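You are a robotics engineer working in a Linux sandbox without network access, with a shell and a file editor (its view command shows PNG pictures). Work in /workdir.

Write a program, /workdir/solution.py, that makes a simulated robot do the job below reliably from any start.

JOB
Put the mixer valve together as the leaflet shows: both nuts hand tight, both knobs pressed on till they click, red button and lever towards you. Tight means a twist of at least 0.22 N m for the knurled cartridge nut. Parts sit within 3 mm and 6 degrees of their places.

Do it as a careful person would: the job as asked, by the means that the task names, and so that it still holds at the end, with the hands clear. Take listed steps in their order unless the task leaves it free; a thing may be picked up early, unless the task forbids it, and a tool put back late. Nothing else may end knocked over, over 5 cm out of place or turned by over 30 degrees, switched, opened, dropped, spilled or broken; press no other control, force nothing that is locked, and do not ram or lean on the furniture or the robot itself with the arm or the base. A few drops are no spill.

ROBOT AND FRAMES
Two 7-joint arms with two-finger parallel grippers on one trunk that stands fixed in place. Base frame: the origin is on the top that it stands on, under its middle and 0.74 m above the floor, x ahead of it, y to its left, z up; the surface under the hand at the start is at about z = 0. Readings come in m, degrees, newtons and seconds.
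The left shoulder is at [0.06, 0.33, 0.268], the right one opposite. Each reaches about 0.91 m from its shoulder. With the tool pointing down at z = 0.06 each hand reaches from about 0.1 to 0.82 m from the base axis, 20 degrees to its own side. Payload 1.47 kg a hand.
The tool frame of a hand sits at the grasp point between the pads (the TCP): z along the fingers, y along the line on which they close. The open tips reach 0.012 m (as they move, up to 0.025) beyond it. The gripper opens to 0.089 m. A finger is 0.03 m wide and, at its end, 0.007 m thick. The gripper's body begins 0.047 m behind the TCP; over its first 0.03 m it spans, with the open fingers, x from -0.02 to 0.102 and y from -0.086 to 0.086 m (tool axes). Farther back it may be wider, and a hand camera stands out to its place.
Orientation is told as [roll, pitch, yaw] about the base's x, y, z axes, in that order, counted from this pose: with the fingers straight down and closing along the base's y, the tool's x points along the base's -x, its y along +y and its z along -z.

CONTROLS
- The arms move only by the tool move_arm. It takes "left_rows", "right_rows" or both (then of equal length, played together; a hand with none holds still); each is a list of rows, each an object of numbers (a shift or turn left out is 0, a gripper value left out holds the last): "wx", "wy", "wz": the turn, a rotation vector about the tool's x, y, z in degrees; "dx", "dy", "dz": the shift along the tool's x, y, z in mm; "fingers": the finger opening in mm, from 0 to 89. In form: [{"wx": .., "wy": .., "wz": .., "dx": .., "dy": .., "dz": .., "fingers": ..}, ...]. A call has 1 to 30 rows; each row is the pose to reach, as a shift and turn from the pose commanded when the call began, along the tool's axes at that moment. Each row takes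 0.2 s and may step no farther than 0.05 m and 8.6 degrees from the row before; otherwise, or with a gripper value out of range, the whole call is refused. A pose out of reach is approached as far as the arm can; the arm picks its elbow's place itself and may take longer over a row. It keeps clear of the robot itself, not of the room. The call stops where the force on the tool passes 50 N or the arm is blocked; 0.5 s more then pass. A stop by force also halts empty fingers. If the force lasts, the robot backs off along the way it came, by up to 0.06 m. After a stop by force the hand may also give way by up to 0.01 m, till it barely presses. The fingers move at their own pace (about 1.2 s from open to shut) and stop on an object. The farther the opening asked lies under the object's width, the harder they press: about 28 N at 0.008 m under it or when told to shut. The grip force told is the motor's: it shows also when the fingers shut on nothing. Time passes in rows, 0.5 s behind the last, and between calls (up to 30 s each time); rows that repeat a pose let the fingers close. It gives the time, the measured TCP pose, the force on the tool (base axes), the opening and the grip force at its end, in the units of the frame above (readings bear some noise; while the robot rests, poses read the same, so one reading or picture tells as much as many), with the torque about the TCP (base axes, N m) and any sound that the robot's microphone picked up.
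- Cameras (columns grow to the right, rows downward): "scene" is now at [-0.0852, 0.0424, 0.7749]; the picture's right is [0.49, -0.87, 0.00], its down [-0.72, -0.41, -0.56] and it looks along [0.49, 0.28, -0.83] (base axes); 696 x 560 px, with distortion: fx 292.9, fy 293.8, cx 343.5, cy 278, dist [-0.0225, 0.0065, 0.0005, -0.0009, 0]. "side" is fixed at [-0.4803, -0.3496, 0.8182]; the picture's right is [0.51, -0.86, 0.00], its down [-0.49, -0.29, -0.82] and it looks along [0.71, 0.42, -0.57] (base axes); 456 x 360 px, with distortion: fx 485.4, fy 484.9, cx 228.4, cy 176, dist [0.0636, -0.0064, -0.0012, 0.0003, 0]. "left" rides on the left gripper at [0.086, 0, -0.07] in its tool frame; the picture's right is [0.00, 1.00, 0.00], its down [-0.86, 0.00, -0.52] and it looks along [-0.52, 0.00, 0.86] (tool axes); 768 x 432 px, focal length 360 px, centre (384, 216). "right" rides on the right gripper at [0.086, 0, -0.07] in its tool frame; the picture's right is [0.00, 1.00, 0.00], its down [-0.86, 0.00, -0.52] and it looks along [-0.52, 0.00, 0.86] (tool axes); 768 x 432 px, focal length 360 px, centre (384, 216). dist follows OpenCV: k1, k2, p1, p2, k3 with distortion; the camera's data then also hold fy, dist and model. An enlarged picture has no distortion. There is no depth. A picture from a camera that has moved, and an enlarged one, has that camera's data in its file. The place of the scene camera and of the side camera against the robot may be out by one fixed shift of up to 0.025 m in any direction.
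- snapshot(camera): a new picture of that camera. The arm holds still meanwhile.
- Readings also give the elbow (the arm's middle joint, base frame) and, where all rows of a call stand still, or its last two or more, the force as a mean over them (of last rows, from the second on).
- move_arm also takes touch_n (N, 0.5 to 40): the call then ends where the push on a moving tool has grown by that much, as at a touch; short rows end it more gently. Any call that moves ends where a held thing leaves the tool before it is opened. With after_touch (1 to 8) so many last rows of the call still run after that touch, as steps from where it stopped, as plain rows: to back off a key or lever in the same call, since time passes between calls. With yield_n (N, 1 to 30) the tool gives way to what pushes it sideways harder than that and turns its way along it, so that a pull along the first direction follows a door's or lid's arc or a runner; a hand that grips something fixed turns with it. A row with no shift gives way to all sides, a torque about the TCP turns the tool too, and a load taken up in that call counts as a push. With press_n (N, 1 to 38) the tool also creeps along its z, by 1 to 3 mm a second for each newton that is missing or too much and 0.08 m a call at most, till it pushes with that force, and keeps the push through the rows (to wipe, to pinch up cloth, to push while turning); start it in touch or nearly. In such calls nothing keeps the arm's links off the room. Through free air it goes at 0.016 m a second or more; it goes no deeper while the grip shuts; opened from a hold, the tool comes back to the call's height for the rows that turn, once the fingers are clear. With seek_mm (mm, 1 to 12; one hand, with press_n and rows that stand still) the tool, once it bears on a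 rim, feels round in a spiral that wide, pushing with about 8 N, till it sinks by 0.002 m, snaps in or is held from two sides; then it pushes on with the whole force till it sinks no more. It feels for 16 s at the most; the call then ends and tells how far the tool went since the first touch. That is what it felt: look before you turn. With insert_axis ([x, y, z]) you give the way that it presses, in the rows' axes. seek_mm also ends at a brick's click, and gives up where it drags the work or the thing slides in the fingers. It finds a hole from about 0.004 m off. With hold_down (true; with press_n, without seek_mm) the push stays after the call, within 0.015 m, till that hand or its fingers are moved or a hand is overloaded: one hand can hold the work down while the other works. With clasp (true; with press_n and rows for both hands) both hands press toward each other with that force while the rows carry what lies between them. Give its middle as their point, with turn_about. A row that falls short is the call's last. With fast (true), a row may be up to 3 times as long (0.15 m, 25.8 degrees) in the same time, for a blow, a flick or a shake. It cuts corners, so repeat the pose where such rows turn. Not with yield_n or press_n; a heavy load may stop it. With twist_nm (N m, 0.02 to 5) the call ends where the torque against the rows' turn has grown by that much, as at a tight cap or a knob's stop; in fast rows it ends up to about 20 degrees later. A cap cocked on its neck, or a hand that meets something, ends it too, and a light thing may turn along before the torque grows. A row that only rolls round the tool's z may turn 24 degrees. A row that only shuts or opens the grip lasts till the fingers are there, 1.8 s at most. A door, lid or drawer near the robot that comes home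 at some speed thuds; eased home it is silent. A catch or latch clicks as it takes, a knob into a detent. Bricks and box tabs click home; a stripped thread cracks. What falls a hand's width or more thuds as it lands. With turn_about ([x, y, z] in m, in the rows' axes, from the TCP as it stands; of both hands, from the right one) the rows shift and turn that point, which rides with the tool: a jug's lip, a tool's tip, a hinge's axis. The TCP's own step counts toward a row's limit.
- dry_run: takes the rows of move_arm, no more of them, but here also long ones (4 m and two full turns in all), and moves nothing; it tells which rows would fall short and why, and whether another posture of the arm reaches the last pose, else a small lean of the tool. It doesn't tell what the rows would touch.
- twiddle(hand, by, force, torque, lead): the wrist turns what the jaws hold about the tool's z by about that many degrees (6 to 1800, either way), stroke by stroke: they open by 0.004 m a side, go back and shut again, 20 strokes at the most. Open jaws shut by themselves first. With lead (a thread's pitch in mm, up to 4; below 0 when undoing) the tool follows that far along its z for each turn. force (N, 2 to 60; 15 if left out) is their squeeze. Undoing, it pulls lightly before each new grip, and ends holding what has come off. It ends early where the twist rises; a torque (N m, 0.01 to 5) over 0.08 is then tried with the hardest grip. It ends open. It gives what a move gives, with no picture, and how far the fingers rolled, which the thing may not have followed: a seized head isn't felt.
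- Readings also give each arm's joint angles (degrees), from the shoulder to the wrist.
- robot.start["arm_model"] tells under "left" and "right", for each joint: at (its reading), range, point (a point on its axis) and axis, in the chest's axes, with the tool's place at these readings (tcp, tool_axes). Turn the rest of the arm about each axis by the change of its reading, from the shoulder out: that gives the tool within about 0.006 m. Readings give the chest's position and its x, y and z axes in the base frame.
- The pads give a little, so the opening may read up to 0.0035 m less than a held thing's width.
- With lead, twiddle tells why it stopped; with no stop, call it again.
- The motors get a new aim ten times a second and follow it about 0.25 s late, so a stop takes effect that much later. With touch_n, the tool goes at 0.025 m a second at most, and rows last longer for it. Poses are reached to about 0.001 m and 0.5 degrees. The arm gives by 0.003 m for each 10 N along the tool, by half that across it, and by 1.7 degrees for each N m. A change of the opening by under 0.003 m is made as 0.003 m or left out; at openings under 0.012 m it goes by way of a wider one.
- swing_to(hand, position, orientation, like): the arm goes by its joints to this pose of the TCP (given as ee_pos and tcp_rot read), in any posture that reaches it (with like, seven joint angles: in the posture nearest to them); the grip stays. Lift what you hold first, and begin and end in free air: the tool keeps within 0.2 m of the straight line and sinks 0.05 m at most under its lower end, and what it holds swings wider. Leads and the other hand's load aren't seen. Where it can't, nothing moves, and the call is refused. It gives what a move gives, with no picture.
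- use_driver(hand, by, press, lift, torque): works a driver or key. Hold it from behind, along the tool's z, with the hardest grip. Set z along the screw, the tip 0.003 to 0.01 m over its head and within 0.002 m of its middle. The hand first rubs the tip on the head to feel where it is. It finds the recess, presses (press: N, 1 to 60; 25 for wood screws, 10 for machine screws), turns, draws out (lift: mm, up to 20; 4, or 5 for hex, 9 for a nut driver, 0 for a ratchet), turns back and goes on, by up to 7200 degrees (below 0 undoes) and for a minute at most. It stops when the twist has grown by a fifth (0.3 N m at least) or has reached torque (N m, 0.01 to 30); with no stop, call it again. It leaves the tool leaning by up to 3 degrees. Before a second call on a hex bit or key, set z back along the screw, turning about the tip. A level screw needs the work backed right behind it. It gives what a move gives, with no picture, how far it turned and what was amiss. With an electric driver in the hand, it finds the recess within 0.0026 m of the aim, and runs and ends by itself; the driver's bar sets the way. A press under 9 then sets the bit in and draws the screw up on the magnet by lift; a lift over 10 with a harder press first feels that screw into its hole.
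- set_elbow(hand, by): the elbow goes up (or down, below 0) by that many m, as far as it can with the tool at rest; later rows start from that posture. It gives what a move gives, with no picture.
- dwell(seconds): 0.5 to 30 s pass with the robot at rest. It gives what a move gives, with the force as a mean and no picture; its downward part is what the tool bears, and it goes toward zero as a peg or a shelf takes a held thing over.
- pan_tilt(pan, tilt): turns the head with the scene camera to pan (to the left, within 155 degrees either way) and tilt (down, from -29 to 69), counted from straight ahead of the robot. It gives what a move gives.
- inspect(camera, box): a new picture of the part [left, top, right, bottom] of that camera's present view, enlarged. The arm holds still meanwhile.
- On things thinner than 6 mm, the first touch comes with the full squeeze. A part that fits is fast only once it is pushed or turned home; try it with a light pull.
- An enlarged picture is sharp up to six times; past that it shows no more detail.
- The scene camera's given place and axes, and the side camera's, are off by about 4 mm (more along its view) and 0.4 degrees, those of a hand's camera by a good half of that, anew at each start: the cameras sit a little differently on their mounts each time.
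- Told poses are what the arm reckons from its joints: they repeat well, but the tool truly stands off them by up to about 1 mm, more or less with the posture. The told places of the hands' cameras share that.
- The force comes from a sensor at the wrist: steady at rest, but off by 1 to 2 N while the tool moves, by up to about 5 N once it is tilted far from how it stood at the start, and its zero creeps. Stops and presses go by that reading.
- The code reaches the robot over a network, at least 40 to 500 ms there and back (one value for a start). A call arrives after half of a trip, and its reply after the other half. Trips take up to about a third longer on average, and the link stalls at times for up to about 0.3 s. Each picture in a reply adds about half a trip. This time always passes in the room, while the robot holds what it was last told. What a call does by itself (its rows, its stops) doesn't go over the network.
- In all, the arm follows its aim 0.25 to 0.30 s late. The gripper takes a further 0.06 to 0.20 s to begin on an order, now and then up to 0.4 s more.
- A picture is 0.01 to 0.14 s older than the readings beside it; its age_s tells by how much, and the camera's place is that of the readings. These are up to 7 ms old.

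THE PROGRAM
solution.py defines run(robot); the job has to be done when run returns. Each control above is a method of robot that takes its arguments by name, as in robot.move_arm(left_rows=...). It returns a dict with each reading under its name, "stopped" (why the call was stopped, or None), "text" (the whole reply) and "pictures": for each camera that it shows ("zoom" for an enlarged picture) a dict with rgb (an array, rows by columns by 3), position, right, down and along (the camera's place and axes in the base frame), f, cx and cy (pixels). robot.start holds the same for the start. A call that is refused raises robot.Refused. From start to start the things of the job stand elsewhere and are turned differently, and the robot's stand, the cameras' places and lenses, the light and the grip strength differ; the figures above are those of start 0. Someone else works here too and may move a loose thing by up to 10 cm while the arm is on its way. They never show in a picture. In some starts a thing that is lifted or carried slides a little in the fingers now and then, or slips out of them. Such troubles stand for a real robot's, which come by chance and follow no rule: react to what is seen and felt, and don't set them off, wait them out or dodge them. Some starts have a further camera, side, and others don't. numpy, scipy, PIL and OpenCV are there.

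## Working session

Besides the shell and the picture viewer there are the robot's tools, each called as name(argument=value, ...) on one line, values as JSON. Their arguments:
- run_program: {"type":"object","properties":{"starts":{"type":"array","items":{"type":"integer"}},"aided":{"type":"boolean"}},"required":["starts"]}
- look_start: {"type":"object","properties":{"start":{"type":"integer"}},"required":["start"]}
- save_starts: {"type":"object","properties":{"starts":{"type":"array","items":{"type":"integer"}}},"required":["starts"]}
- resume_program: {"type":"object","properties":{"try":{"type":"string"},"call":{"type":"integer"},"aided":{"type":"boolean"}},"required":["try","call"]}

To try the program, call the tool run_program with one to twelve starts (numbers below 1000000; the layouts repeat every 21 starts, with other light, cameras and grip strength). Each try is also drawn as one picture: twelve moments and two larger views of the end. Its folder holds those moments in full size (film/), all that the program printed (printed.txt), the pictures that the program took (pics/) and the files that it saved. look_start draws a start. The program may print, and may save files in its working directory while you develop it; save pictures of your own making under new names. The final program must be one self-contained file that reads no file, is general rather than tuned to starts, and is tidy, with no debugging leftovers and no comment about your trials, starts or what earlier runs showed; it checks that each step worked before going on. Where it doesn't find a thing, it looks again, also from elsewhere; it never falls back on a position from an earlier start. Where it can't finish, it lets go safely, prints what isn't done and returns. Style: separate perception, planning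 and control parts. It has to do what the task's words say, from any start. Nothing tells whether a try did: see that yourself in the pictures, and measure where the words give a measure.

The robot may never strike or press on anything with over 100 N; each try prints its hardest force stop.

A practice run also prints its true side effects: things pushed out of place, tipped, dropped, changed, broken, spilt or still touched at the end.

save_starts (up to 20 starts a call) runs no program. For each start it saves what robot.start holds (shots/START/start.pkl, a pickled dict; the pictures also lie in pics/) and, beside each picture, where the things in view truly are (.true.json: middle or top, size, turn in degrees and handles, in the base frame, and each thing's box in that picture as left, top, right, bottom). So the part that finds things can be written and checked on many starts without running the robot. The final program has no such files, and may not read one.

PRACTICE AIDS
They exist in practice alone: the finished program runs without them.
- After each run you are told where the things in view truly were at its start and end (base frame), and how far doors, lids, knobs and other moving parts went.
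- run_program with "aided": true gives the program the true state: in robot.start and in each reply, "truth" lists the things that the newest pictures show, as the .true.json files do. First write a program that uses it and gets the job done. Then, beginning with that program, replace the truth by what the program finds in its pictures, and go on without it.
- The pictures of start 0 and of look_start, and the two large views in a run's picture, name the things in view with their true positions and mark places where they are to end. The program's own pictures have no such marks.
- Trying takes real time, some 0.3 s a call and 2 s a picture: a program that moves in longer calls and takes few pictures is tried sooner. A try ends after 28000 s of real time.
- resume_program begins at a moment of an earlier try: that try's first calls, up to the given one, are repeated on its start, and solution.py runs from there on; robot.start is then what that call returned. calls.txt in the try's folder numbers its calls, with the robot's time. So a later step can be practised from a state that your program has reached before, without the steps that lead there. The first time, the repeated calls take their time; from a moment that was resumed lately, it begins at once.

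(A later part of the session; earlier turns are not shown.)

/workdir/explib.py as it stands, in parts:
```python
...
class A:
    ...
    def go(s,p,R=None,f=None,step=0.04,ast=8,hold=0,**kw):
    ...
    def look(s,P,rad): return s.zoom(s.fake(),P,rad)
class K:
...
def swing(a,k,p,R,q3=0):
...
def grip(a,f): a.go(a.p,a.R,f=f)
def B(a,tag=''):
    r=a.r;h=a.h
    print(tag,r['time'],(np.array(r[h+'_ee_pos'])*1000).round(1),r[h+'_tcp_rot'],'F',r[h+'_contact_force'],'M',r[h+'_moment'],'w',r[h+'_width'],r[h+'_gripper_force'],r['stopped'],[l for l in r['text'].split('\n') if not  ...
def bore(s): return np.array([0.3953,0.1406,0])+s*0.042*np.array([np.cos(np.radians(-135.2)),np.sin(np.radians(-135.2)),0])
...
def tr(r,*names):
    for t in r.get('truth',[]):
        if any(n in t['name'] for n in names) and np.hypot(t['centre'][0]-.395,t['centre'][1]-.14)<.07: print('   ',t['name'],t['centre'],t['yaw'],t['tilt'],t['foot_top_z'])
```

```bash
cd /workdir && cat solution.py && cat runs/011_start0/printed.txt | tail -60 && cat runs/011_start0/calls.txt | tail -30
```

```text
import sys,os,time
sys.path.insert(0,'/workdir')
import numpy as np,pickle
from explib import *
np.set_printoptions(precision=1,suppress=True,linewidth=200)
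def run(robot):
    s0=pickle.load(open('/workdir/shots/0/start.pkl','rb'))
    L=A(robot,'left');Rr=A(robot,'right');KL=K(s0,'left');KR=K(s0,'right')
    swing(Rr,KR,[0.2,-0.15,0.3],0)
    def pp(a,k,name,c,yaw,zg,w,b,yaw2,zh,zend,press=0,rad=.032,dz=.02):
        c=np.r_[c,0];zt=zh+.01
        swing(a,k,c+Z*zt,yaw);a.go(c+Z*(zg+.05),f=w);a.go(c+Z*zg,touch_n=8,hold=1);B(a,name+' down')
        grip(a,0);B(a,'grip');a.go(c+Z*zt);a.look(a.p-Z*dz,rad)
        swing(a,k,b+Z*zt,yaw2);a.go(b+Z*zh,hold=1);a.look(a.p-Z*.04,.04)
        a.go(b+Z*(zend-.004),touch_n=4);B(a,'ins')
        if press:
            a.go(a.p,hold=8,press_n=press);a.sync(a.r);B(a,'press')
        a.look(a.p-Z*dz,.04)
        grip(a,w);a.go(b+Z*.19);tr(a.look(b+Z*.09,.035),name)
    bh=bore(-1)+[0,.0003,0];bc=bore(1)+[0,.0003,0]
    pp(L,KL,'ring',[.6051,.3905],-135,.026,44,bh,-135,.145,.108)
    pp(L,KL,'sleeve',[.485,.102],-135,.05,56,bh,-135,.168,.098,dz=.015)
    swing(L,KL,[.4,.4,.22],-135)
    pp(Rr,KR,'sleeve',[.241,-.106],-135,.05,56,bc,-135,.168,.098,dz=.015)
    swing(Rr,KR,[0.2,-0.15,0.3],0)
    pp(L,KL,'plate',[.3553,.4437],-26.6-180,.0225,76,(bh+bc)/2,-135.1-180,.14,.09,rad=.06)
    pp(L,KL,'temperature',[.5087,.4727],154-90,.034,60,bh,-135+90,.152,.125,press=25,dz=.015) if False else None
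    pp(L,KL,'temperature',[.5087,.4727],-116,.034,60,bh,-45,.152,.125,press=25,dz=.015)
    L.r=robot.dwell(seconds=.5)
ring down 287.5 [605.  390.8  25.7] [0.2, 0.0, -135.2] F [0.2, 0.2, -0.1] M [-0.02, 0.0, 0.01] w 0.0444 0.0 None []
grip 288.9 [605.  390.8  25.8] [0.2, 0.0, -135.2] F [0.2, 0.2, 0.2] M [-0.03, 0.02, 0.01] w 0.0296 27.8 None []
ins 295.6 [425.1 170.5 107.6] [0.2, 0.0, -135.2] F [0.1, 0.1, 0.6] M [0.0, 0.01, 0.02] w 0.0296 28.2 stopped in row 2 (left hand): the force on the tool changed by as much as was asked; the commanded pose now lies on the row's line, as far along as the tool got []
    red stop ring [0.425, 0.171, 0.086] -112.0 0 [0.082, 0.091]
sleeve down 304.6 [484.5 101.9  49.9] [0.2, 0.0, -135.2] F [0.2, 0.0, 0.1] M [0.01, 0.03, 0.02] w 0.0555 0.1 None []
grip 306.6 [484.6 101.8  50.2] [0.2, 0.0, -135.2] F [0.2, 0.0, 0.0] M [0.01, 0.01, 0.02] w 0.0425 26.6 None []
ins 315.0 [425.7 170.3  98.4] [0.1, 0.0, -134.8] F [0.2, 0.5, 0.7] M [0.01, 0.02, 0.01] w 0.0425 26.9 stopped in row 2 (left hand): the force on the tool changed by as much as was asked; the commanded pose now lies on the row's line, as far along as the tool got []
    chrome sleeve [0.425, 0.171, 0.071] -135.0 0 [0.048, 0.093]
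sleeve down 327.3 [ 241. -106.   50.] [-0.1, -0.2, -134.8] F [-0.2, -0.1, 0.3] M [0.01, -0.03, 0.01] w 0.0555 0.0 None []
grip 329.2 [ 241.  -106.    50.2] [-0.1, -0.1, -134.8] F [-0.2, -0.2, 0.6] M [0.02, -0.04, 0.01] w 0.0422 27.2 None []
ins 337.4 [366. 111.  98.] [0.0, 0.1, -134.8] F [0.3, 0.1, 0.6] M [0.04, 0.0, 0.01] w 0.0422 27.0 stopped in row 2 (right hand): the force on the tool changed by as much as was asked; the commanded pose now lies on the row's line, as far along as the tool got []
    chrome sleeve [0.425, 0.171, 0.071] -135.0 0 [0.048, 0.093]
    chrome sleeve [0.366, 0.111, 0.071] -159.0 0 [0.048, 0.093]
plate down 349.7 [355.4 444.   22.3] [0.1, 0.2, 153.3] F [0.2, 0.0, 0.0] M [0.01, 0.01, 0.0] w 0.0762 0.0 None []
grip 351.6 [355.4 444.   22.4] [0.1, 0.2, 153.3] F [0.0, -0.1, 1.9] M [0.11, 0.29, 0.05] w 0.0559 27.9 None []
ins 359.3 [395.  141.   90.6] [-0.1, 0.0, 44.9] F [0.0, 0.0, 0.5] M [0.15, -0.08, 0.04] w 0.0559 27.2 stopped in row 2 (left hand): the force on the tool changed by as much as was asked; the commanded pose now lies on the row's line, as far along as the tool got []
    chrome face plate [0.395, 0.142, 0.073] -135.0 0 [0.068, 0.077]
temperature down 369.7 [508.7 473.   34.3] [0.0, 0.1, -116.0] F [0.2, -0.2, 0.1] M [0.03, 0.01, 0.02] w 0.0596 0.1 None []
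grip 371.6 [508.8 473.   34.5] [0.1, 0.1, -116.0] F [0.2, 0.0, 0.0] M [0.0, 0.03, 0.02] w 0.0414 27.3 None []
ins 379.1 [424.9 170.5 129.7] [-0.2, 0.0, -45.1] F [0.0, 0.0, 0.8] M [0.04, 0.07, 0.01] w 0.0414 27.3 stopped in row 1 (left hand): the force on the tool changed by as much as was asked; the commanded pose now lies on the row's line, as far along as the tool got []
press 381.4 [427.5 167.9 116.4] [-0.3, -0.4, -45.2] F [-6.1, 0.8, 21.9] M [-0.02, 0.3, -0.02] w 0.0414 26.6 None []
    temperature knob [0.424, 0.172, 0.11] -133.0 0 [0.095, 0.126]
197 345.9 s swing_to
198 346.9 s move_arm
199 349.7 s move_arm
200 351.6 s move_arm
201 353.0 s move_arm
202 353.1 s inspect
203 355.2 s swing_to
204 356.2 s move_arm
205 356.3 s inspect
206 359.3 s move_arm
207 359.3 s inspect
208 360.8 s move_arm
209 362.0 s move_arm
210 362.1 s inspect
211 365.8 s swing_to
212 366.9 s move_arm
213 369.7 s move_arm
214 371.6 s move_arm
215 373.0 s move_arm
216 373.1 s inspect
217 376.1 s swing_to
218 377.1 s move_arm
219 377.1 s inspect
220 379.1 s move_arm
221 381.4 s move_arm
222 381.5 s inspect
223 383.6 s move_arm
224 384.6 s move_arm
225 384.6 s inspect
226 385.8 s dwell
```

View /workdir/start0/pics/000_scene.png

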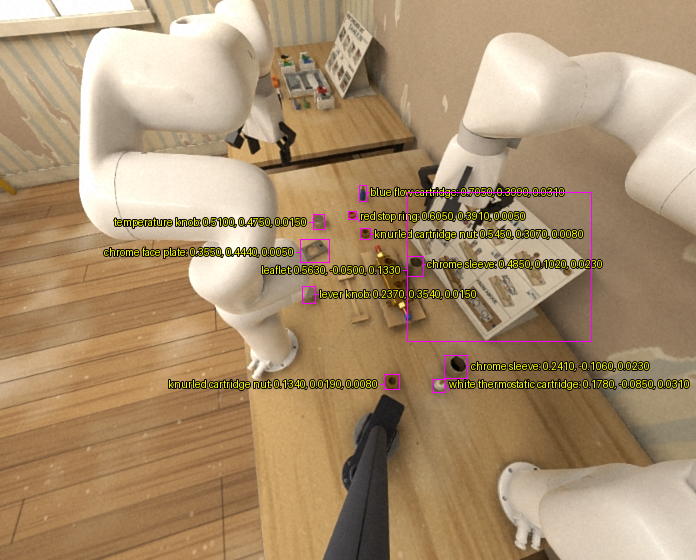

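```bash
cd /workdir && ls runs/011_start0 runs/011_start0/pics | head -80; ls runs/005_start0/pics; cat shots/0/pics/*scene*.true.json | head -c 5000; cat tools/mont.py
```

```text
runs/011_start0:
calls.txt
film
film.png
pics
printed.txt
solution.py

runs/011_start0/pics:
188_zoom.json
188_zoom.png
191_zoom.json
191_zoom.png
193_zoom.json
193_zoom.png
196_zoom.json
196_zoom.png
203_zoom.json
203_zoom.png
206_zoom.json
206_zoom.png
208_zoom.json
208_zoom.png
211_zoom.json
211_zoom.png
219_zoom.json
219_zoom.png
222_zoom.json
222_zoom.png
224_zoom.json
224_zoom.png
227_zoom.json
227_zoom.png
235_zoom.json
235_zoom.png
238_zoom.json
238_zoom.png
240_zoom.json
240_zoom.png
244_zoom.json
244_zoom.png
250_zoom.json
250_zoom.png
253_zoom.json
253_zoom.png
257_zoom.json
257_zoom.png
260_zoom.json
260_zoom.png
000_left.json
000_left.png
000_right.json
000_right.png
000_scene.json
000_scene.png
000_side.json
000_side.png
005_zoom.json
005_zoom.png
007_zoom.json
007_zoom.png
010_zoom.json
010_zoom.png
013_zoom.json
013_zoom.png
016_zoom.json
016_zoom.png
018_zoom.json
018_zoom.png
020_zoom.json
020_zoom.png
024_zoom.json
024_zoom.png
026_zoom.json
026_zoom.png
029_zoom.json
029_zoom.png
031_zoom.json
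031_zoom.png
035_zoom.json
035_zoom.png
037_zoom.json
037_zoom.png
040_zoom.json
040_zoom.png
043_zoom.json
043_zoom.png
046_zoom.json
046_zoom.png
048_zoom.json
048_zoom.png
052_zoom.json
052_zoom.png
054_zoom.json
054_zoom.png
057_zoom.json
057_zoom.png
062_zoom.json
062_zoom.png
064_zoom.json
064_zoom.png
066_zoom.json
066_zoom.png
069_zoom.json
069_zoom.png
071_zoom.json
071_zoom.png
073_zoom.json
073_zoom.png
074_side.json
074_side.png
075_scene.json
075_scene.png
{"time_s": 0.0, "things": [{"name": "white thermostatic cartridge", "centre": [0.178, -0.085, 0.031], "size": [0.024, 0.024, 0.063], "yaw": 144.0, "tilt": 0, "foot_top_z": [0.0, 0.063], "box": [432, 379, 445, 392]}, {"name": "chrome sleeve", "centre": [0.485, 0.102, 0.023], "size": [0.042, 0.042, 0.045], "yaw": -135.0, "tilt": 0, "foot_top_z": [0.0, 0.045], "box": [407, 256, 423, 276]}, {"name": "blue flow cartridge", "centre": [0.705, 0.399, 0.031], "size": [0.024, 0.024, 0.063], "yaw": 117.0, "tilt": 0, "foot_top_z": [0.0, 0.063], "box": [359, 185, 366, 201]}, {"name": "chrome sleeve", "centre": [0.241, -0.106, 0.023], "size": [0.042, 0.042, 0.045], "yaw": -159.0, "tilt": 0, "foot_top_z": [0.0, 0.045], "box": [444, 355, 467, 378]}, {"name": "red stop ring", "centre": [0.605, 0.391, 0.005], "size": [0.03, 0.03, 0.009], "yaw": -111.0, "tilt": 0, "foot_top_z": [0.0, 0.009], "box": [348, 211, 356, 219]}, {"name": "chrome face plate", "centre": [0.355, 0.444, 0.005], "size": [0.176, 0.056, 0.009], "yaw": -26.0, "tilt": 0, "foot_top_z": [0.0, 0.009], "box": [300, 239, 329, 262]}, {"name": "knurled cartridge nut", "centre": [0.545, 0.307, 0.008], "size": [0.036, 0.036, 0.016], "yaw": -95.0, "tilt": 0, "foot_top_z": [0.0, 0.016], "box": [360, 228, 370, 239]}, {"name": "temperature knob", "centre": [0.51, 0.475,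 0.015], "size": [0.042, 0.047, 0.03], "yaw": 154.0, "tilt": 0, "foot_top_z": [0.0, 0.031], "box": [313, 214, 324, 229]}, {"name": "knurled cartridge nut", "centre": [0.134, 0.019, 0.008], "size": [0.036, 0.036, 0.016], "yaw": 37.0, "tilt": 0, "foot_top_z": [0.0, 0.016], "box": [384, 374, 399, 389]}, {"name": "lever knob", "centre": [0.237, 0.354, 0.015], "size": [0.042, 0.069, 0.029], "yaw": -168.0, "tilt": 0, "foot_top_z": [0.0, 0.029], "box": [302, 286, 315, 303]}, {"name": "leaflet", "centre": [0.563, -0.05, 0.133], "size": [0.42, 0.193, 0.265], "yaw": -127.0, "tilt": 0, "foot_top_z": [0.0, 0.265], "box": [407, 192, 591, 341]}]}import sys
from PIL import Image, ImageDraw
def mont(files,out,cols=2,scale=1.0):
    ims=[Image.open(f).convert('RGB') for f in files]
    ims=[i.resize((int(i.width*scale),int(i.height*scale)),Image.LANCZOS) for i in ims]
    w=max(i.width for i in ims);h=max(i.height for i in ims)
    rows=(len(ims)+cols-1)//cols
    W=Image.new('RGB',(w*cols,h*rows))
    d=ImageDraw.Draw(W)
    for k,i in enumerate(ims):
        W.paste(i,((k%cols)*w,(k//cols)*h)); d.text(((k%cols)*w+3,(k//cols)*h+3),files[k].split('/')[-1],fill=(0,255,255))
    W.save(out)
if __name__=='__main__':
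    mont(sys.argv[4:],sys.argv[1],int(sys.argv[2]),float(sys.argv[3]))
```

```bash
cd /workdir && ls runs/005_start0/pics/*zoom.png | wc -l; python tools/mont.py /tmp/m1.png 4 0.5 $(ls runs/005_start0/pics/*zoom.png | head -32); python tools/mont.py /tmp/m2.png 4 0.5 $(ls runs/011_start0/pics/*zoom.png); ls runs/004_start0/pics runs/006_start0/pics runs/007_start0/pics | grep png | tr '\n' ' '
```

```text
26
000_left.png 000_right.png 000_scene.png 000_side.png 004_left.png 005_zoom.png 006_zoom.png 008_left.png 009_zoom.png 010_zoom.png 012_left.png 013_zoom.png 014_zoom.png 017_left.png 018_zoom.png 019_zoom.png 021_left.png 022_zoom.png 023_zoom.png 026_left.png 027_zoom.png 028_zoom.png 030_left.png 031_zoom.png 032_zoom.png 000_left.png 000_right.png 000_scene.png 000_side.png 009_right.png 032_left.png 035_left.png 037_left.png 039_left.png 040_side.png 042_scene.png 000_left.png 000_right.png 000_scene.png 000_side.png 010_zoom.png 012_zoom.png 014_zoom.png 020_left.png 021_zoom.png 024_zoom.png 026_zoom.png 029_zoom.png 038_zoom.png 040_zoom.png 042_zoom.png 048_left.png 049_zoom.png 051_zoom.png 
```

View /tmp/m1.png

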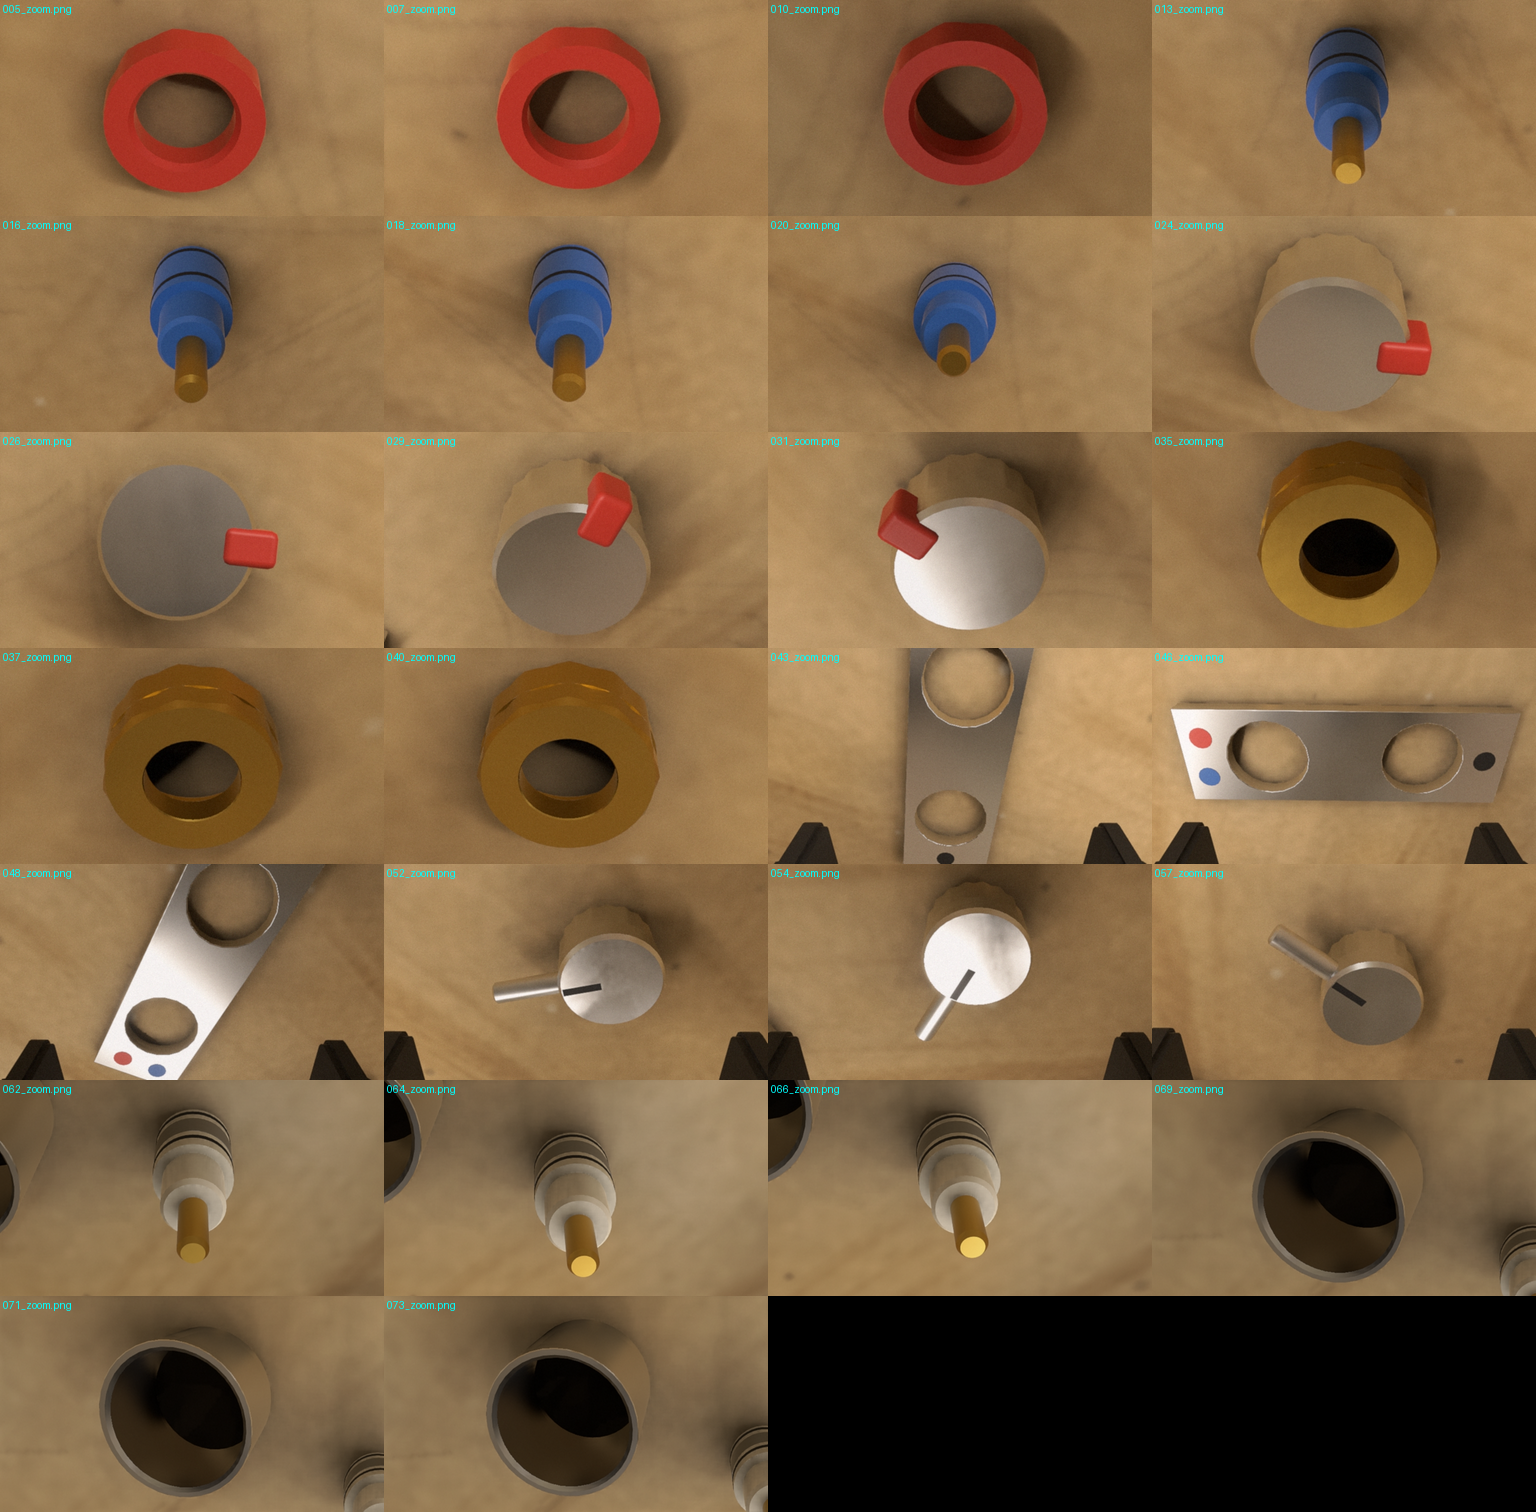

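View /tmp/m2.png

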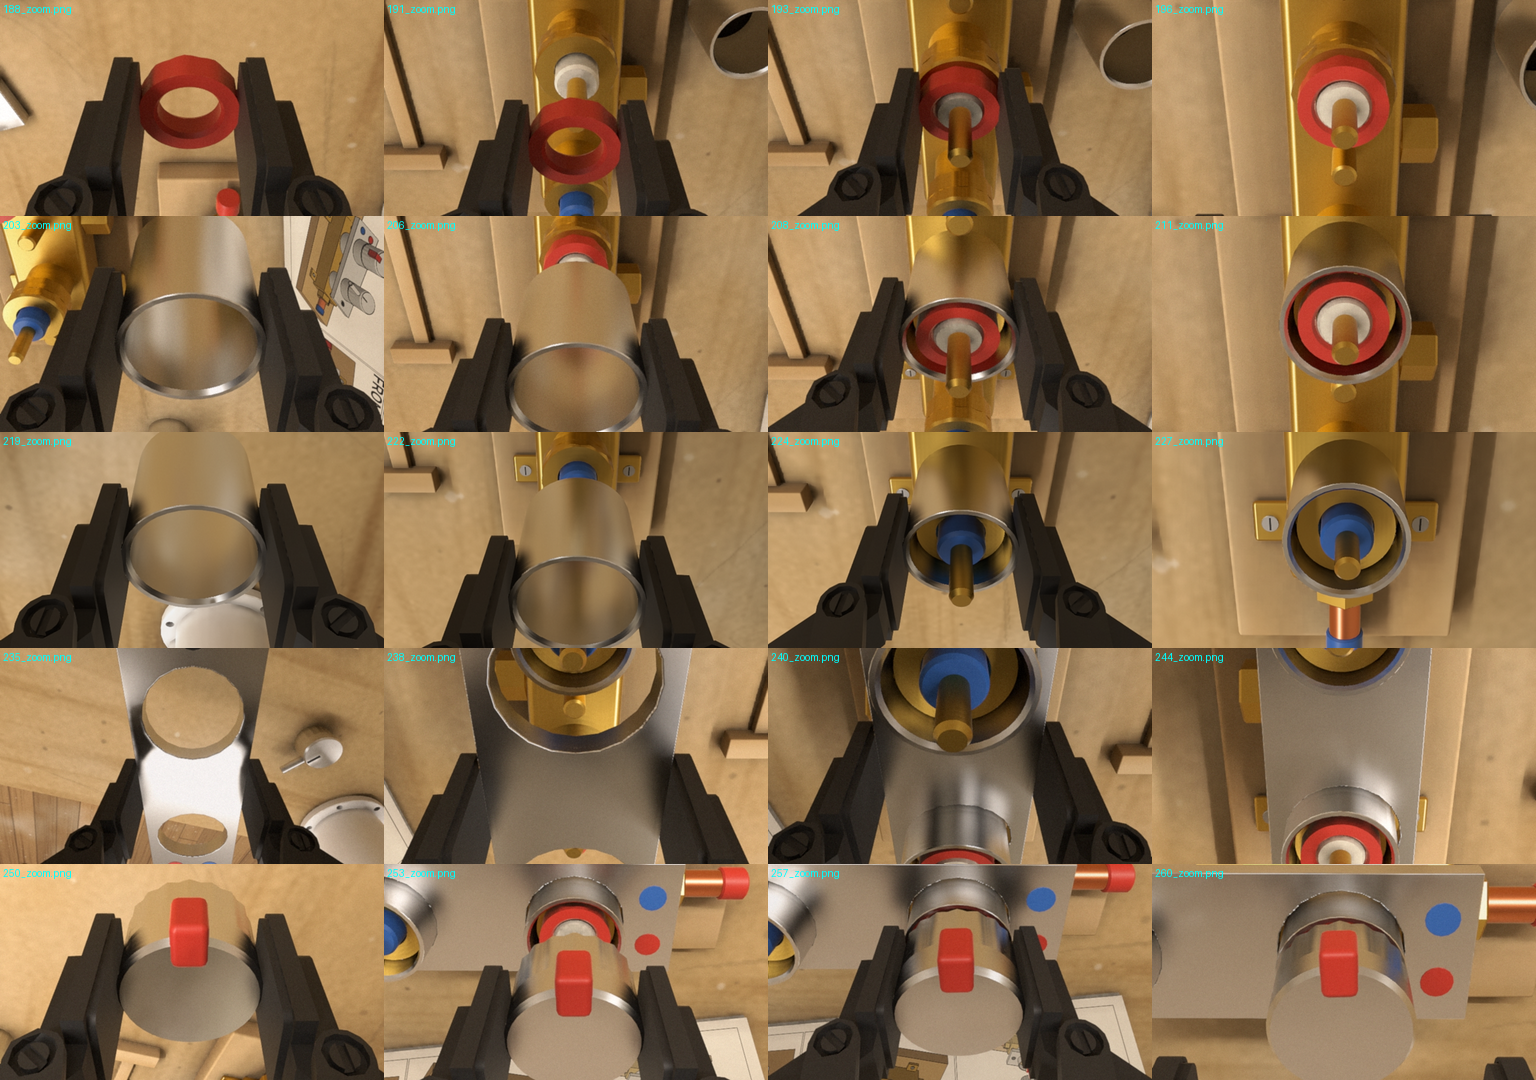

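```bash
cd /workdir && cat > solution.py <<'EOF'
import sys,os,time
sys.path.insert(0,'/workdir')
import numpy as np,pickle
from explib import *
np.set_printoptions(precision=1,suppress=True,linewidth=200)
def run(robot):
    s0=pickle.load(open('/workdir/shots/0/start.pkl','rb'))
    L=A(robot,'left');KL=K(s0,'left')
    p0=L.p.copy()
    for z in (.126,.123,.120,.118,.116,.114,.112,.110,.108,.106):
        r=L.go(np.r_[p0[:2],z],step=.002,hold=2);B(L,'z%g'%z)
        if r['left_contact_force'][2]>34: break
    print(r['text']); print([k for k in r])
    tr(L.look(L.p-Z*.015,.04),'knob')
    L.go(np.r_[p0[:2],L.p[2]+.011],step=.002,hold=2);B(L,'pull')
    tr(L.look(L.p-Z*.015,.04),'knob')
    grip(L,60);L.go(np.r_[p0[:2],.19]);tr(L.look(np.r_[p0[:2],.12],.04),'knob')
    bc=bore(1)+[0,.0003,0]
    d=np.radians(-168-90);c=np.array([.237-.0135*np.cos(d),.354-.0135*np.sin(d),0])
    swing(L,KL,c+Z*.16,-168+90-360);L.look(c+Z*.02,.06);L.go(c+Z*.084,f=60);L.go(c+Z*.034,touch_n=8,hold=1);B(L,'down')
    grip(L,0);B(L,'grip');L.go(c+Z*.165);L.look(L.p-Z*.015,.05)
    swing(L,KL,bc+Z*.165,-45);L.go(bc+Z*.152,hold=1);L.look(L.p-Z*.03,.05)
    r=L.go(bc+Z*.1,touch_n=4);B(L,'ins')
    r=L.go(bc+Z*.1,touch_n=28);B(L,'ins2');print(r['text'])
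    tr(L.look(L.p-Z*.015,.05),'knob')
    r=L.go(bc+Z*.1,touch_n=15);B(L,'ins3')
    tr(L.look(L.p-Z*.015,.05),'knob')
    grip(L,60);L.go(bc+Z*.19);tr(L.look(bc+Z*.12,.06),'knob')
    robot.snapshot(camera='left')
EOF
```

```text
(no output)
```

resume_program(try="011_start0", call=220, aided=true)

```text
start 0: the program ran to its end; ended at 416 s after 31 calls; force stops 3, the hardest at 53 N; side effects: none; picture: runs/012_start0/film.png
truly, at the start (base frame, m): white thermostatic cartridge middle [0.178, -0.085, 0.031], turned 144.0 degrees; chrome sleeve middle [0.485, 0.102, 0.023], turned -135.0 degrees; blue flow cartridge middle [0.705, 0.399, 0.031], turned 117.0 degrees; chrome sleeve middle [0.241, -0.106, 0.023], turned -159.0 degrees; red stop ring middle [0.605, 0.391, 0.005], turned -111.0 degrees; chrome face plate middle [0.355, 0.444, 0.005], turned -26.0 degrees; knurled cartridge nut middle [0.545, 0.307, 0.008], turned -95.0 degrees; temperature knob middle [0.51, 0.475, 0.015], turned 154.0 degrees; knurled cartridge nut middle [0.134, 0.019, 0.008], turned 37.0 degrees; lever knob middle [0.237, 0.354, 0.015], turned -168.0 degrees; leaflet middle [0.563, -0.05, 0.133], turned -127.0 degrees
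truly, at the end (base frame, m): white thermostatic cartridge middle [0.426, 0.171, 0.079], turned 99.0 degrees; chrome sleeve middle [0.523, 0.15, 0.021], turned 146.0 degrees; blue flow cartridge middle [0.366, 0.111, 0.079], turned 117.0 degrees; chrome sleeve middle [0.366, 0.112, 0.071], turned -153.0 degrees; red stop ring middle [0.426, 0.171, 0.086], turned -123.0 degrees; chrome face plate middle [0.396, 0.141, 0.073], turned -135.0 degrees; knurled cartridge nut middle [0.366, 0.112, 0.074], turned -109.0 degrees; temperature knob middle [0.522, 0.452, 0.015], turned 145.0 degrees; knurled cartridge nut middle [0.426, 0.171, 0.074], turned 2.0 degrees; lever knob middle [0.357, 0.121, 0.109], turned -135.0 degrees; leaflet middle [0.563, -0.05, 0.133], turned -127.0 degrees
-45.4] F [-0.5, -4.9, 16.6] M [-0.12, 0.05, 0.03] w 0.0 21.6 None ['stops so far: 3, the hardest at 53 N']
down 401.7 [239.7 341.2  34. ] [0.1, 0.1, -77.9] F [0.0, 0.0, 0.0] M [0.01, 0.0, 0.02] w 0.0596 0.1 None ['stops so far: 3, the hardest at 53 N']
grip 403.7 [239.6 341.2  34. ] [0.1, 0.1, -77.9] F [0.1, 0.2, 0.2] M [-0.03, 0.02, 0.02] w 0.0414 27.4 None ['stops so far: 3, the hardest at 53 N']
ins 410.3 [365.6 111.2 129.5] [0.2, 0.1, -45.2] F [0.0, 0.7, 1.0] M [-0.06, 0.08, 0.01] w 0.0414 27.6 stopped in row 2 (left hand): the force on the tool changed by as much as was asked; the commanded pose now lies on the row's line, as far along as the tool got ['stops so far: 3, the hardest at 53 N']
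ins2 412.4 [368.1 108.7 115.2] [0.2, -0.4, -45.3] F [0.4, 0.1, 0.6] M [-0.02, 0.07, 0.03] w 0.0414 26.4 stopped in row 1 (left hand): the force on the tool changed by as much as was asked; the commanded pose now lies on the row's line, as far along as the tool got ['heard: snap', 'stops so far: 3, the hardest at 53 N']
time: 412.4
left_ee_pos: [0.3681, 0.1087, 0.1152]
left_tcp_rot: [0.2, -0.4, -45.3]
left_contact_force: [0.4, 0.1, 0.6]
left_moment: [-0.02, 0.07, 0.03]
left_width: 0.0414
left_gripper_force: 26.4
left_joint angles: [34.0, -7.2, 1.7, 145.5, 0.1, 41.3, 170.3]
left_elbow: [0.072, 0.32, 0.565]
right_ee_pos: [0.2003, -0.1499, 0.2998]
right_tcp_rot: [0.1, -0.1, -0.2]
right_contact_force: [0.2, -0.3, 0.1]
right_moment: [0.05, 0.03, 0.01]
right_width: 0.0555
right_gripper_force: 0.1
right_joint angles: [51.7, -51.2, 0.3, 145.1, 0.2, 86.0, -128.0]
right_elbow: [-0.061, -0.4829, 0.4931]
left joints allow a turn about the tool's z of: [350.0, 0.0]
chest position: [0.0, 0.0, 0.2681]
chest axes: [[1.0, 0.0, 0.0], [0.0, 1.0, 0.0], [0.0, 0.0, 1.0]]
head pan, tilt: [29.6, 55.8]
heard: snap
stops so far: 3, the hardest at 53 N
stopped in row 1 (left hand): the force on the tool changed by as much as was asked; the commanded pose now lies on the row's line, as far along as the tool got
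    lever knob [0.357, 0.121, 0.109] -135.0 0 [0.094, 0.123]
ins3 413.7 [368.1 108.8 115.2] [0.2, -0.5, -45.3] F [0.0, 0.1, 0.5] M [-0.06, -0.01, 0.02] w 0.0414 27.0 stopped in row 1 (left hand): the force on the tool changed by as much as was asked; the commanded pose now lies on the row's line, as far along as the tool got ['stops so far: 3, the hardest at 53 N']
    lever knob [0.357, 0.121, 0.109] -135.0 0 [0.094, 0.123]
    lever knob [0.357, 0.121, 0.109] -135.0 0 [0.094, 0.123]
```

```bash
cd /workdir && cut -c1-260 runs/012_start0/printed.txt | head -50; ls runs/012_start0/pics | tail -30; tail -45 runs/012_start0/calls.txt | tr '\n' ';'
```

```text
z0.126 378.9 [426.3 169.5 135.2] [0.1, -0.1, -45.3] F [-6.7, 1.6, 19.5] M [0.02, 0.21, 0.0] w 0.0 21.9 None []
z0.123 380.3 [426.4 169.4 135.2] [0.1, -0.2, -45.2] F [-7.6, 2.4, 23.9] M [0.07, 0.27, 0.0] w 0.0 22.0 None []
z0.12 382.2 [426.5 169.4 135.4] [0.1, -0.2, -45.3] F [-2.1, 0.2, 4.1] M [0.01, 0.13, 0.01] w 0.0 21.1 stopped in row 7 (left hand): the force on the tool passed its limit at 53 N (the readings are from after the stop); the commanded pose is now the measured on
z0.118 383.5 [426.3 169.  135.6] [0.2, -0.3, -45.2] F [0.6, -0.3, 1.2] M [-0.02, 0.04, 0.01] w 0.0 22.2 stopped in row 4 (left hand): the force on the tool passed its limit at 50 N (the readings are from after the stop); the commanded pose is now the measured 
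z0.116 385.3 [426.  168.6 135.5] [0.1, -0.2, -45.2] F [0.0, 0.3, 1.4] M [0.0, 0.07, 0.01] w 0.0 18.5 stopped in row 7 (left hand): the force on the tool passed its limit at 50 N (the readings are from after the stop); the commanded pose is now the measured one
z0.114 388.5 [428.7 167.9 135.2] [0.3, -0.6, -45.4] F [-14.9, 3.3, 41.6] M [0.18, 0.53, 0.03] w 0.0 21.9 None ['stops so far: 3, the hardest at 53 N']
time: 388.5
left_ee_pos: [0.4287, 0.1679, 0.1352]
left_tcp_rot: [0.3, -0.6, -45.4]
left_contact_force: [-14.9, 3.3, 41.6]
left_mean force: [-15.13, 3.41, 41.49]
left_moment: [0.18, 0.53, 0.03]
left_width: 0.0
left_gripper_force: 21.9
left_joint angles: [21.6, -5.4, 2.1, 139.8, 0.3, 45.0, 158.2]
left_elbow: [0.0821, 0.3189, 0.5647]
right_ee_pos: [0.2001, -0.15, 0.2999]
right_tcp_rot: [0.1, -0.1, -0.2]
right_contact_force: [0.2, -0.4, 0.2]
right_mean force: [0.26, -0.35, 0.13]
right_moment: [0.06, 0.03, 0.0]
right_width: 0.0555
right_gripper_force: 0.0
right_joint angles: [51.6, -51.2, 0.3, 145.1, 0.2, 86.0, -128.0]
right_elbow: [-0.061, -0.483, 0.493]
left joints allow a turn about the tool's z of: [330.0, -10.0]
chest position: [-0.0001, 0.0, 0.2681]
chest axes: [[1.0, 0.0, 0.0006], [0.0, 1.0, 0.0002], [-0.0006, -0.0002, 1.0]]
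head pan, tilt: [29.6, 55.8]
stops so far: 3, the hardest at 53 N
['stopped', 'text', 'time', 'left_ee_pos', 'left_tcp_rot', 'left_contact_force', 'left_mean force', 'left_moment', 'left_width', 'left_gripper_force', 'left_joint angles', 'left_elbow', 'right_ee_pos', 'right_tcp_rot', 'right_contact_force', 'right_mean force'
pull 390.8 [427.  168.9 135.4] [0.4, -1.3, -45.4] F [-0.5, -4.9, 16.6] M [-0.12, 0.05, 0.03] w 0.0 21.6 None ['stops so far: 3, the hardest at 53 N']
down 401.7 [239.7 341.2  34. ] [0.1, 0.1, -77.9] F [0.0, 0.0, 0.0] M [0.01, 0.0, 0.02] w 0.0596 0.1 None ['stops so far: 3, the hardest at 53 N']
grip 403.7 [239.6 341.2  34. ] [0.1, 0.1, -77.9] F [0.1, 0.2, 0.2] M [-0.03, 0.02, 0.02] w 0.0414 27.4 None ['stops so far: 3, the hardest at 53 N']
ins 410.3 [365.6 111.2 129.5] [0.2, 0.1, -45.2] F [0.0, 0.7, 1.0] M [-0.06, 0.08, 0.01] w 0.0414 27.6 stopped in row 2 (left hand): the force on the tool changed by as much as was asked; the commanded pose now lies on the row's line, as far along as the tool g
ins2 412.4 [368.1 108.7 115.2] [0.2, -0.4, -45.3] F [0.4, 0.1, 0.6] M [-0.02, 0.07, 0.03] w 0.0414 26.4 stopped in row 1 (left hand): the force on the tool changed by as much as was asked; the commanded pose now lies on the row's line, as far along as the tool
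time: 412.4
left_ee_pos: [0.3681, 0.1087, 0.1152]
left_tcp_rot: [0.2, -0.4, -45.3]
left_contact_force: [0.4, 0.1, 0.6]
left_moment: [-0.02, 0.07, 0.03]
left_width: 0.0414
left_gripper_force: 26.4
left_joint angles: [34.0, -7.2, 1.7, 145.5, 0.1, 41.3, 170.3]
left_elbow: [0.072, 0.32, 0.565]
right_ee_pos: [0.2003, -0.1499, 0.2998]
right_tcp_rot: [0.1, -0.1, -0.2]
right_contact_force: [0.2, -0.3, 0.1]
right_moment: [0.05, 0.03, 0.01]
right_width: 0.0555
264_zoom.json
264_zoom.png
266_zoom.json
266_zoom.png
269_zoom.json
269_zoom.png
271_zoom.json
271_zoom.png
276_zoom.json
276_zoom.png
280_zoom.json
280_zoom.png
283_zoom.json
283_zoom.png
285_zoom.json
285_zoom.png
288_zoom.json
288_zoom.png
289_left.json
289_left.png
207 358.2 s inspect;208 359.4 s move_arm;209 360.6 s move_arm;210 360.7 s inspect;211 364.5 s swing_to;212 365.5 s move_arm;213 368.3 s move_arm;214 369.7 s move_arm;215 371.1 s move_arm;216 371.1 s inspect;217 374.2 s swing_to;218 375.2 s move_arm;219 375.2 s inspect;220 376.9 s move_arm;221 378.9 s move_arm;222 380.3 s move_arm;223 382.2 s move_arm;224 383.5 s move_arm;225 385.3 s move_arm;226 388.5 s move_arm;227 388.6 s inspect;228 390.8 s move_arm;229 390.9 s inspect;230 393.7 s move_arm;231 394.7 s move_arm;232 394.7 s inspect;233 396.7 s swing_to;234 396.8 s inspect;235 398.6 s move_arm;236 401.7 s move_arm;237 403.7 s move_arm;238 405.1 s move_arm;239 405.1 s inspect;240 407.4 s swing_to;241 408.4 s move_arm;242 408.4 s inspect;243 410.3 s move_arm;244 412.4 s move_arm;245 412.4 s inspect;246 413.7 s move_arm;247 413.8 s inspect;248 415.0 s move_arm;249 416.0 s move_arm;250 416.0 s inspect;251 416.1 s snapshot;
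```

View /workdir/runs/012_start0/film.png

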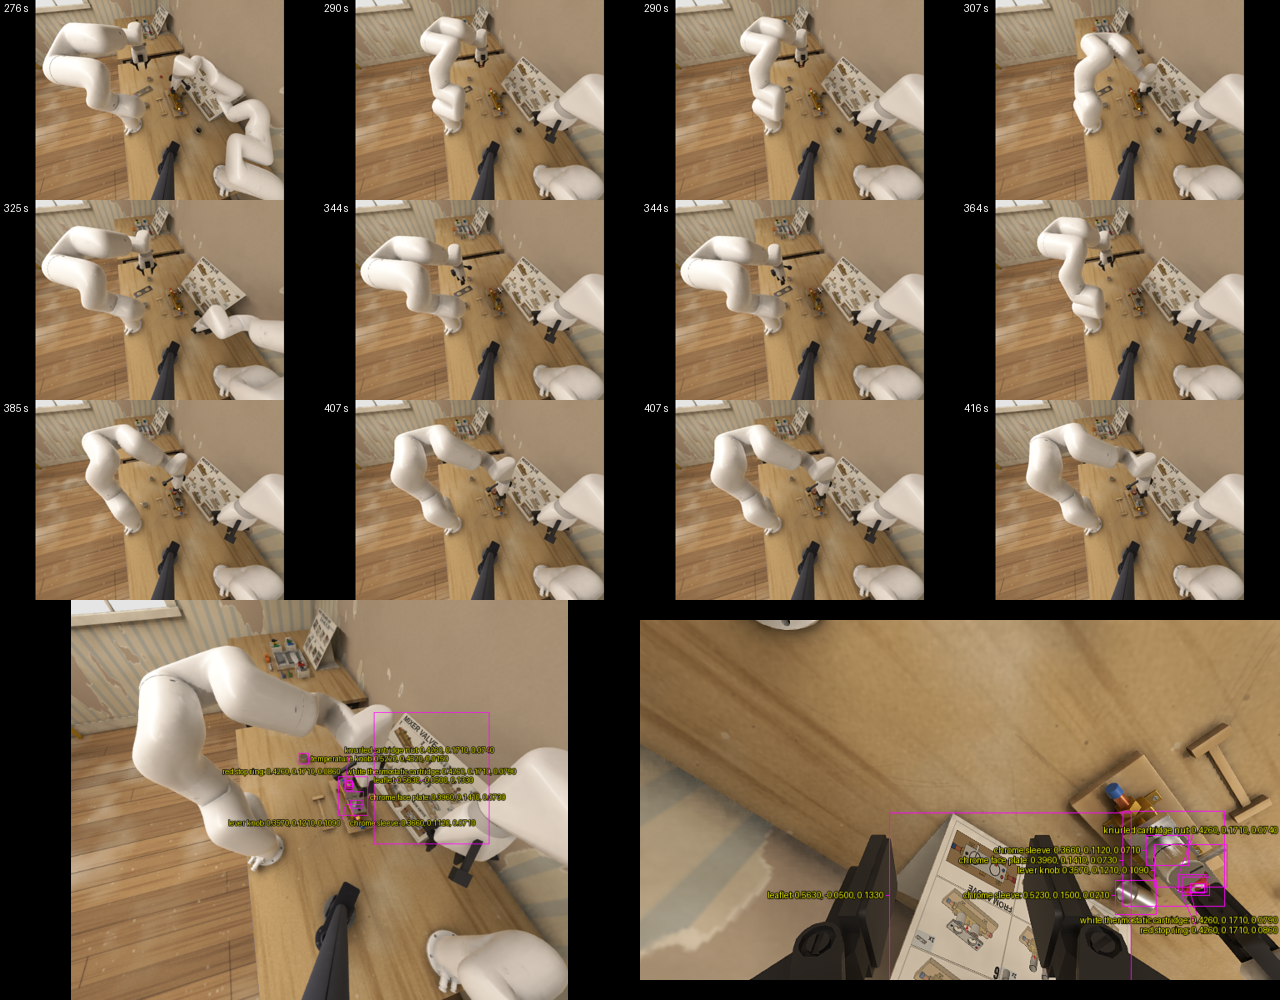

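```bash
cd /workdir && ls runs/012_start0/pics/*.png | tr '\n' ' '; ls runs/012_start0/film; python tools/mont.py /tmp/m1.png 4 0.5 $(ls runs/012_start0/pics/*zoom.png | tail -28)
```

```text
runs/012_start0/pics/264_zoom.png runs/012_start0/pics/266_zoom.png runs/012_start0/pics/269_zoom.png runs/012_start0/pics/271_zoom.png runs/012_start0/pics/276_zoom.png runs/012_start0/pics/280_zoom.png runs/012_start0/pics/283_zoom.png runs/012_start0/pics/285_zoom.png runs/012_start0/pics/288_zoom.png runs/012_start0/pics/289_left.png 00_276s.png
01_290s.png
02_290s.png
03_307s.png
04_325s.png
05_344s.png
06_344s.png
07_364s.png
08_385s.png
09_407s.png
10_407s.png
11_416s.png
```

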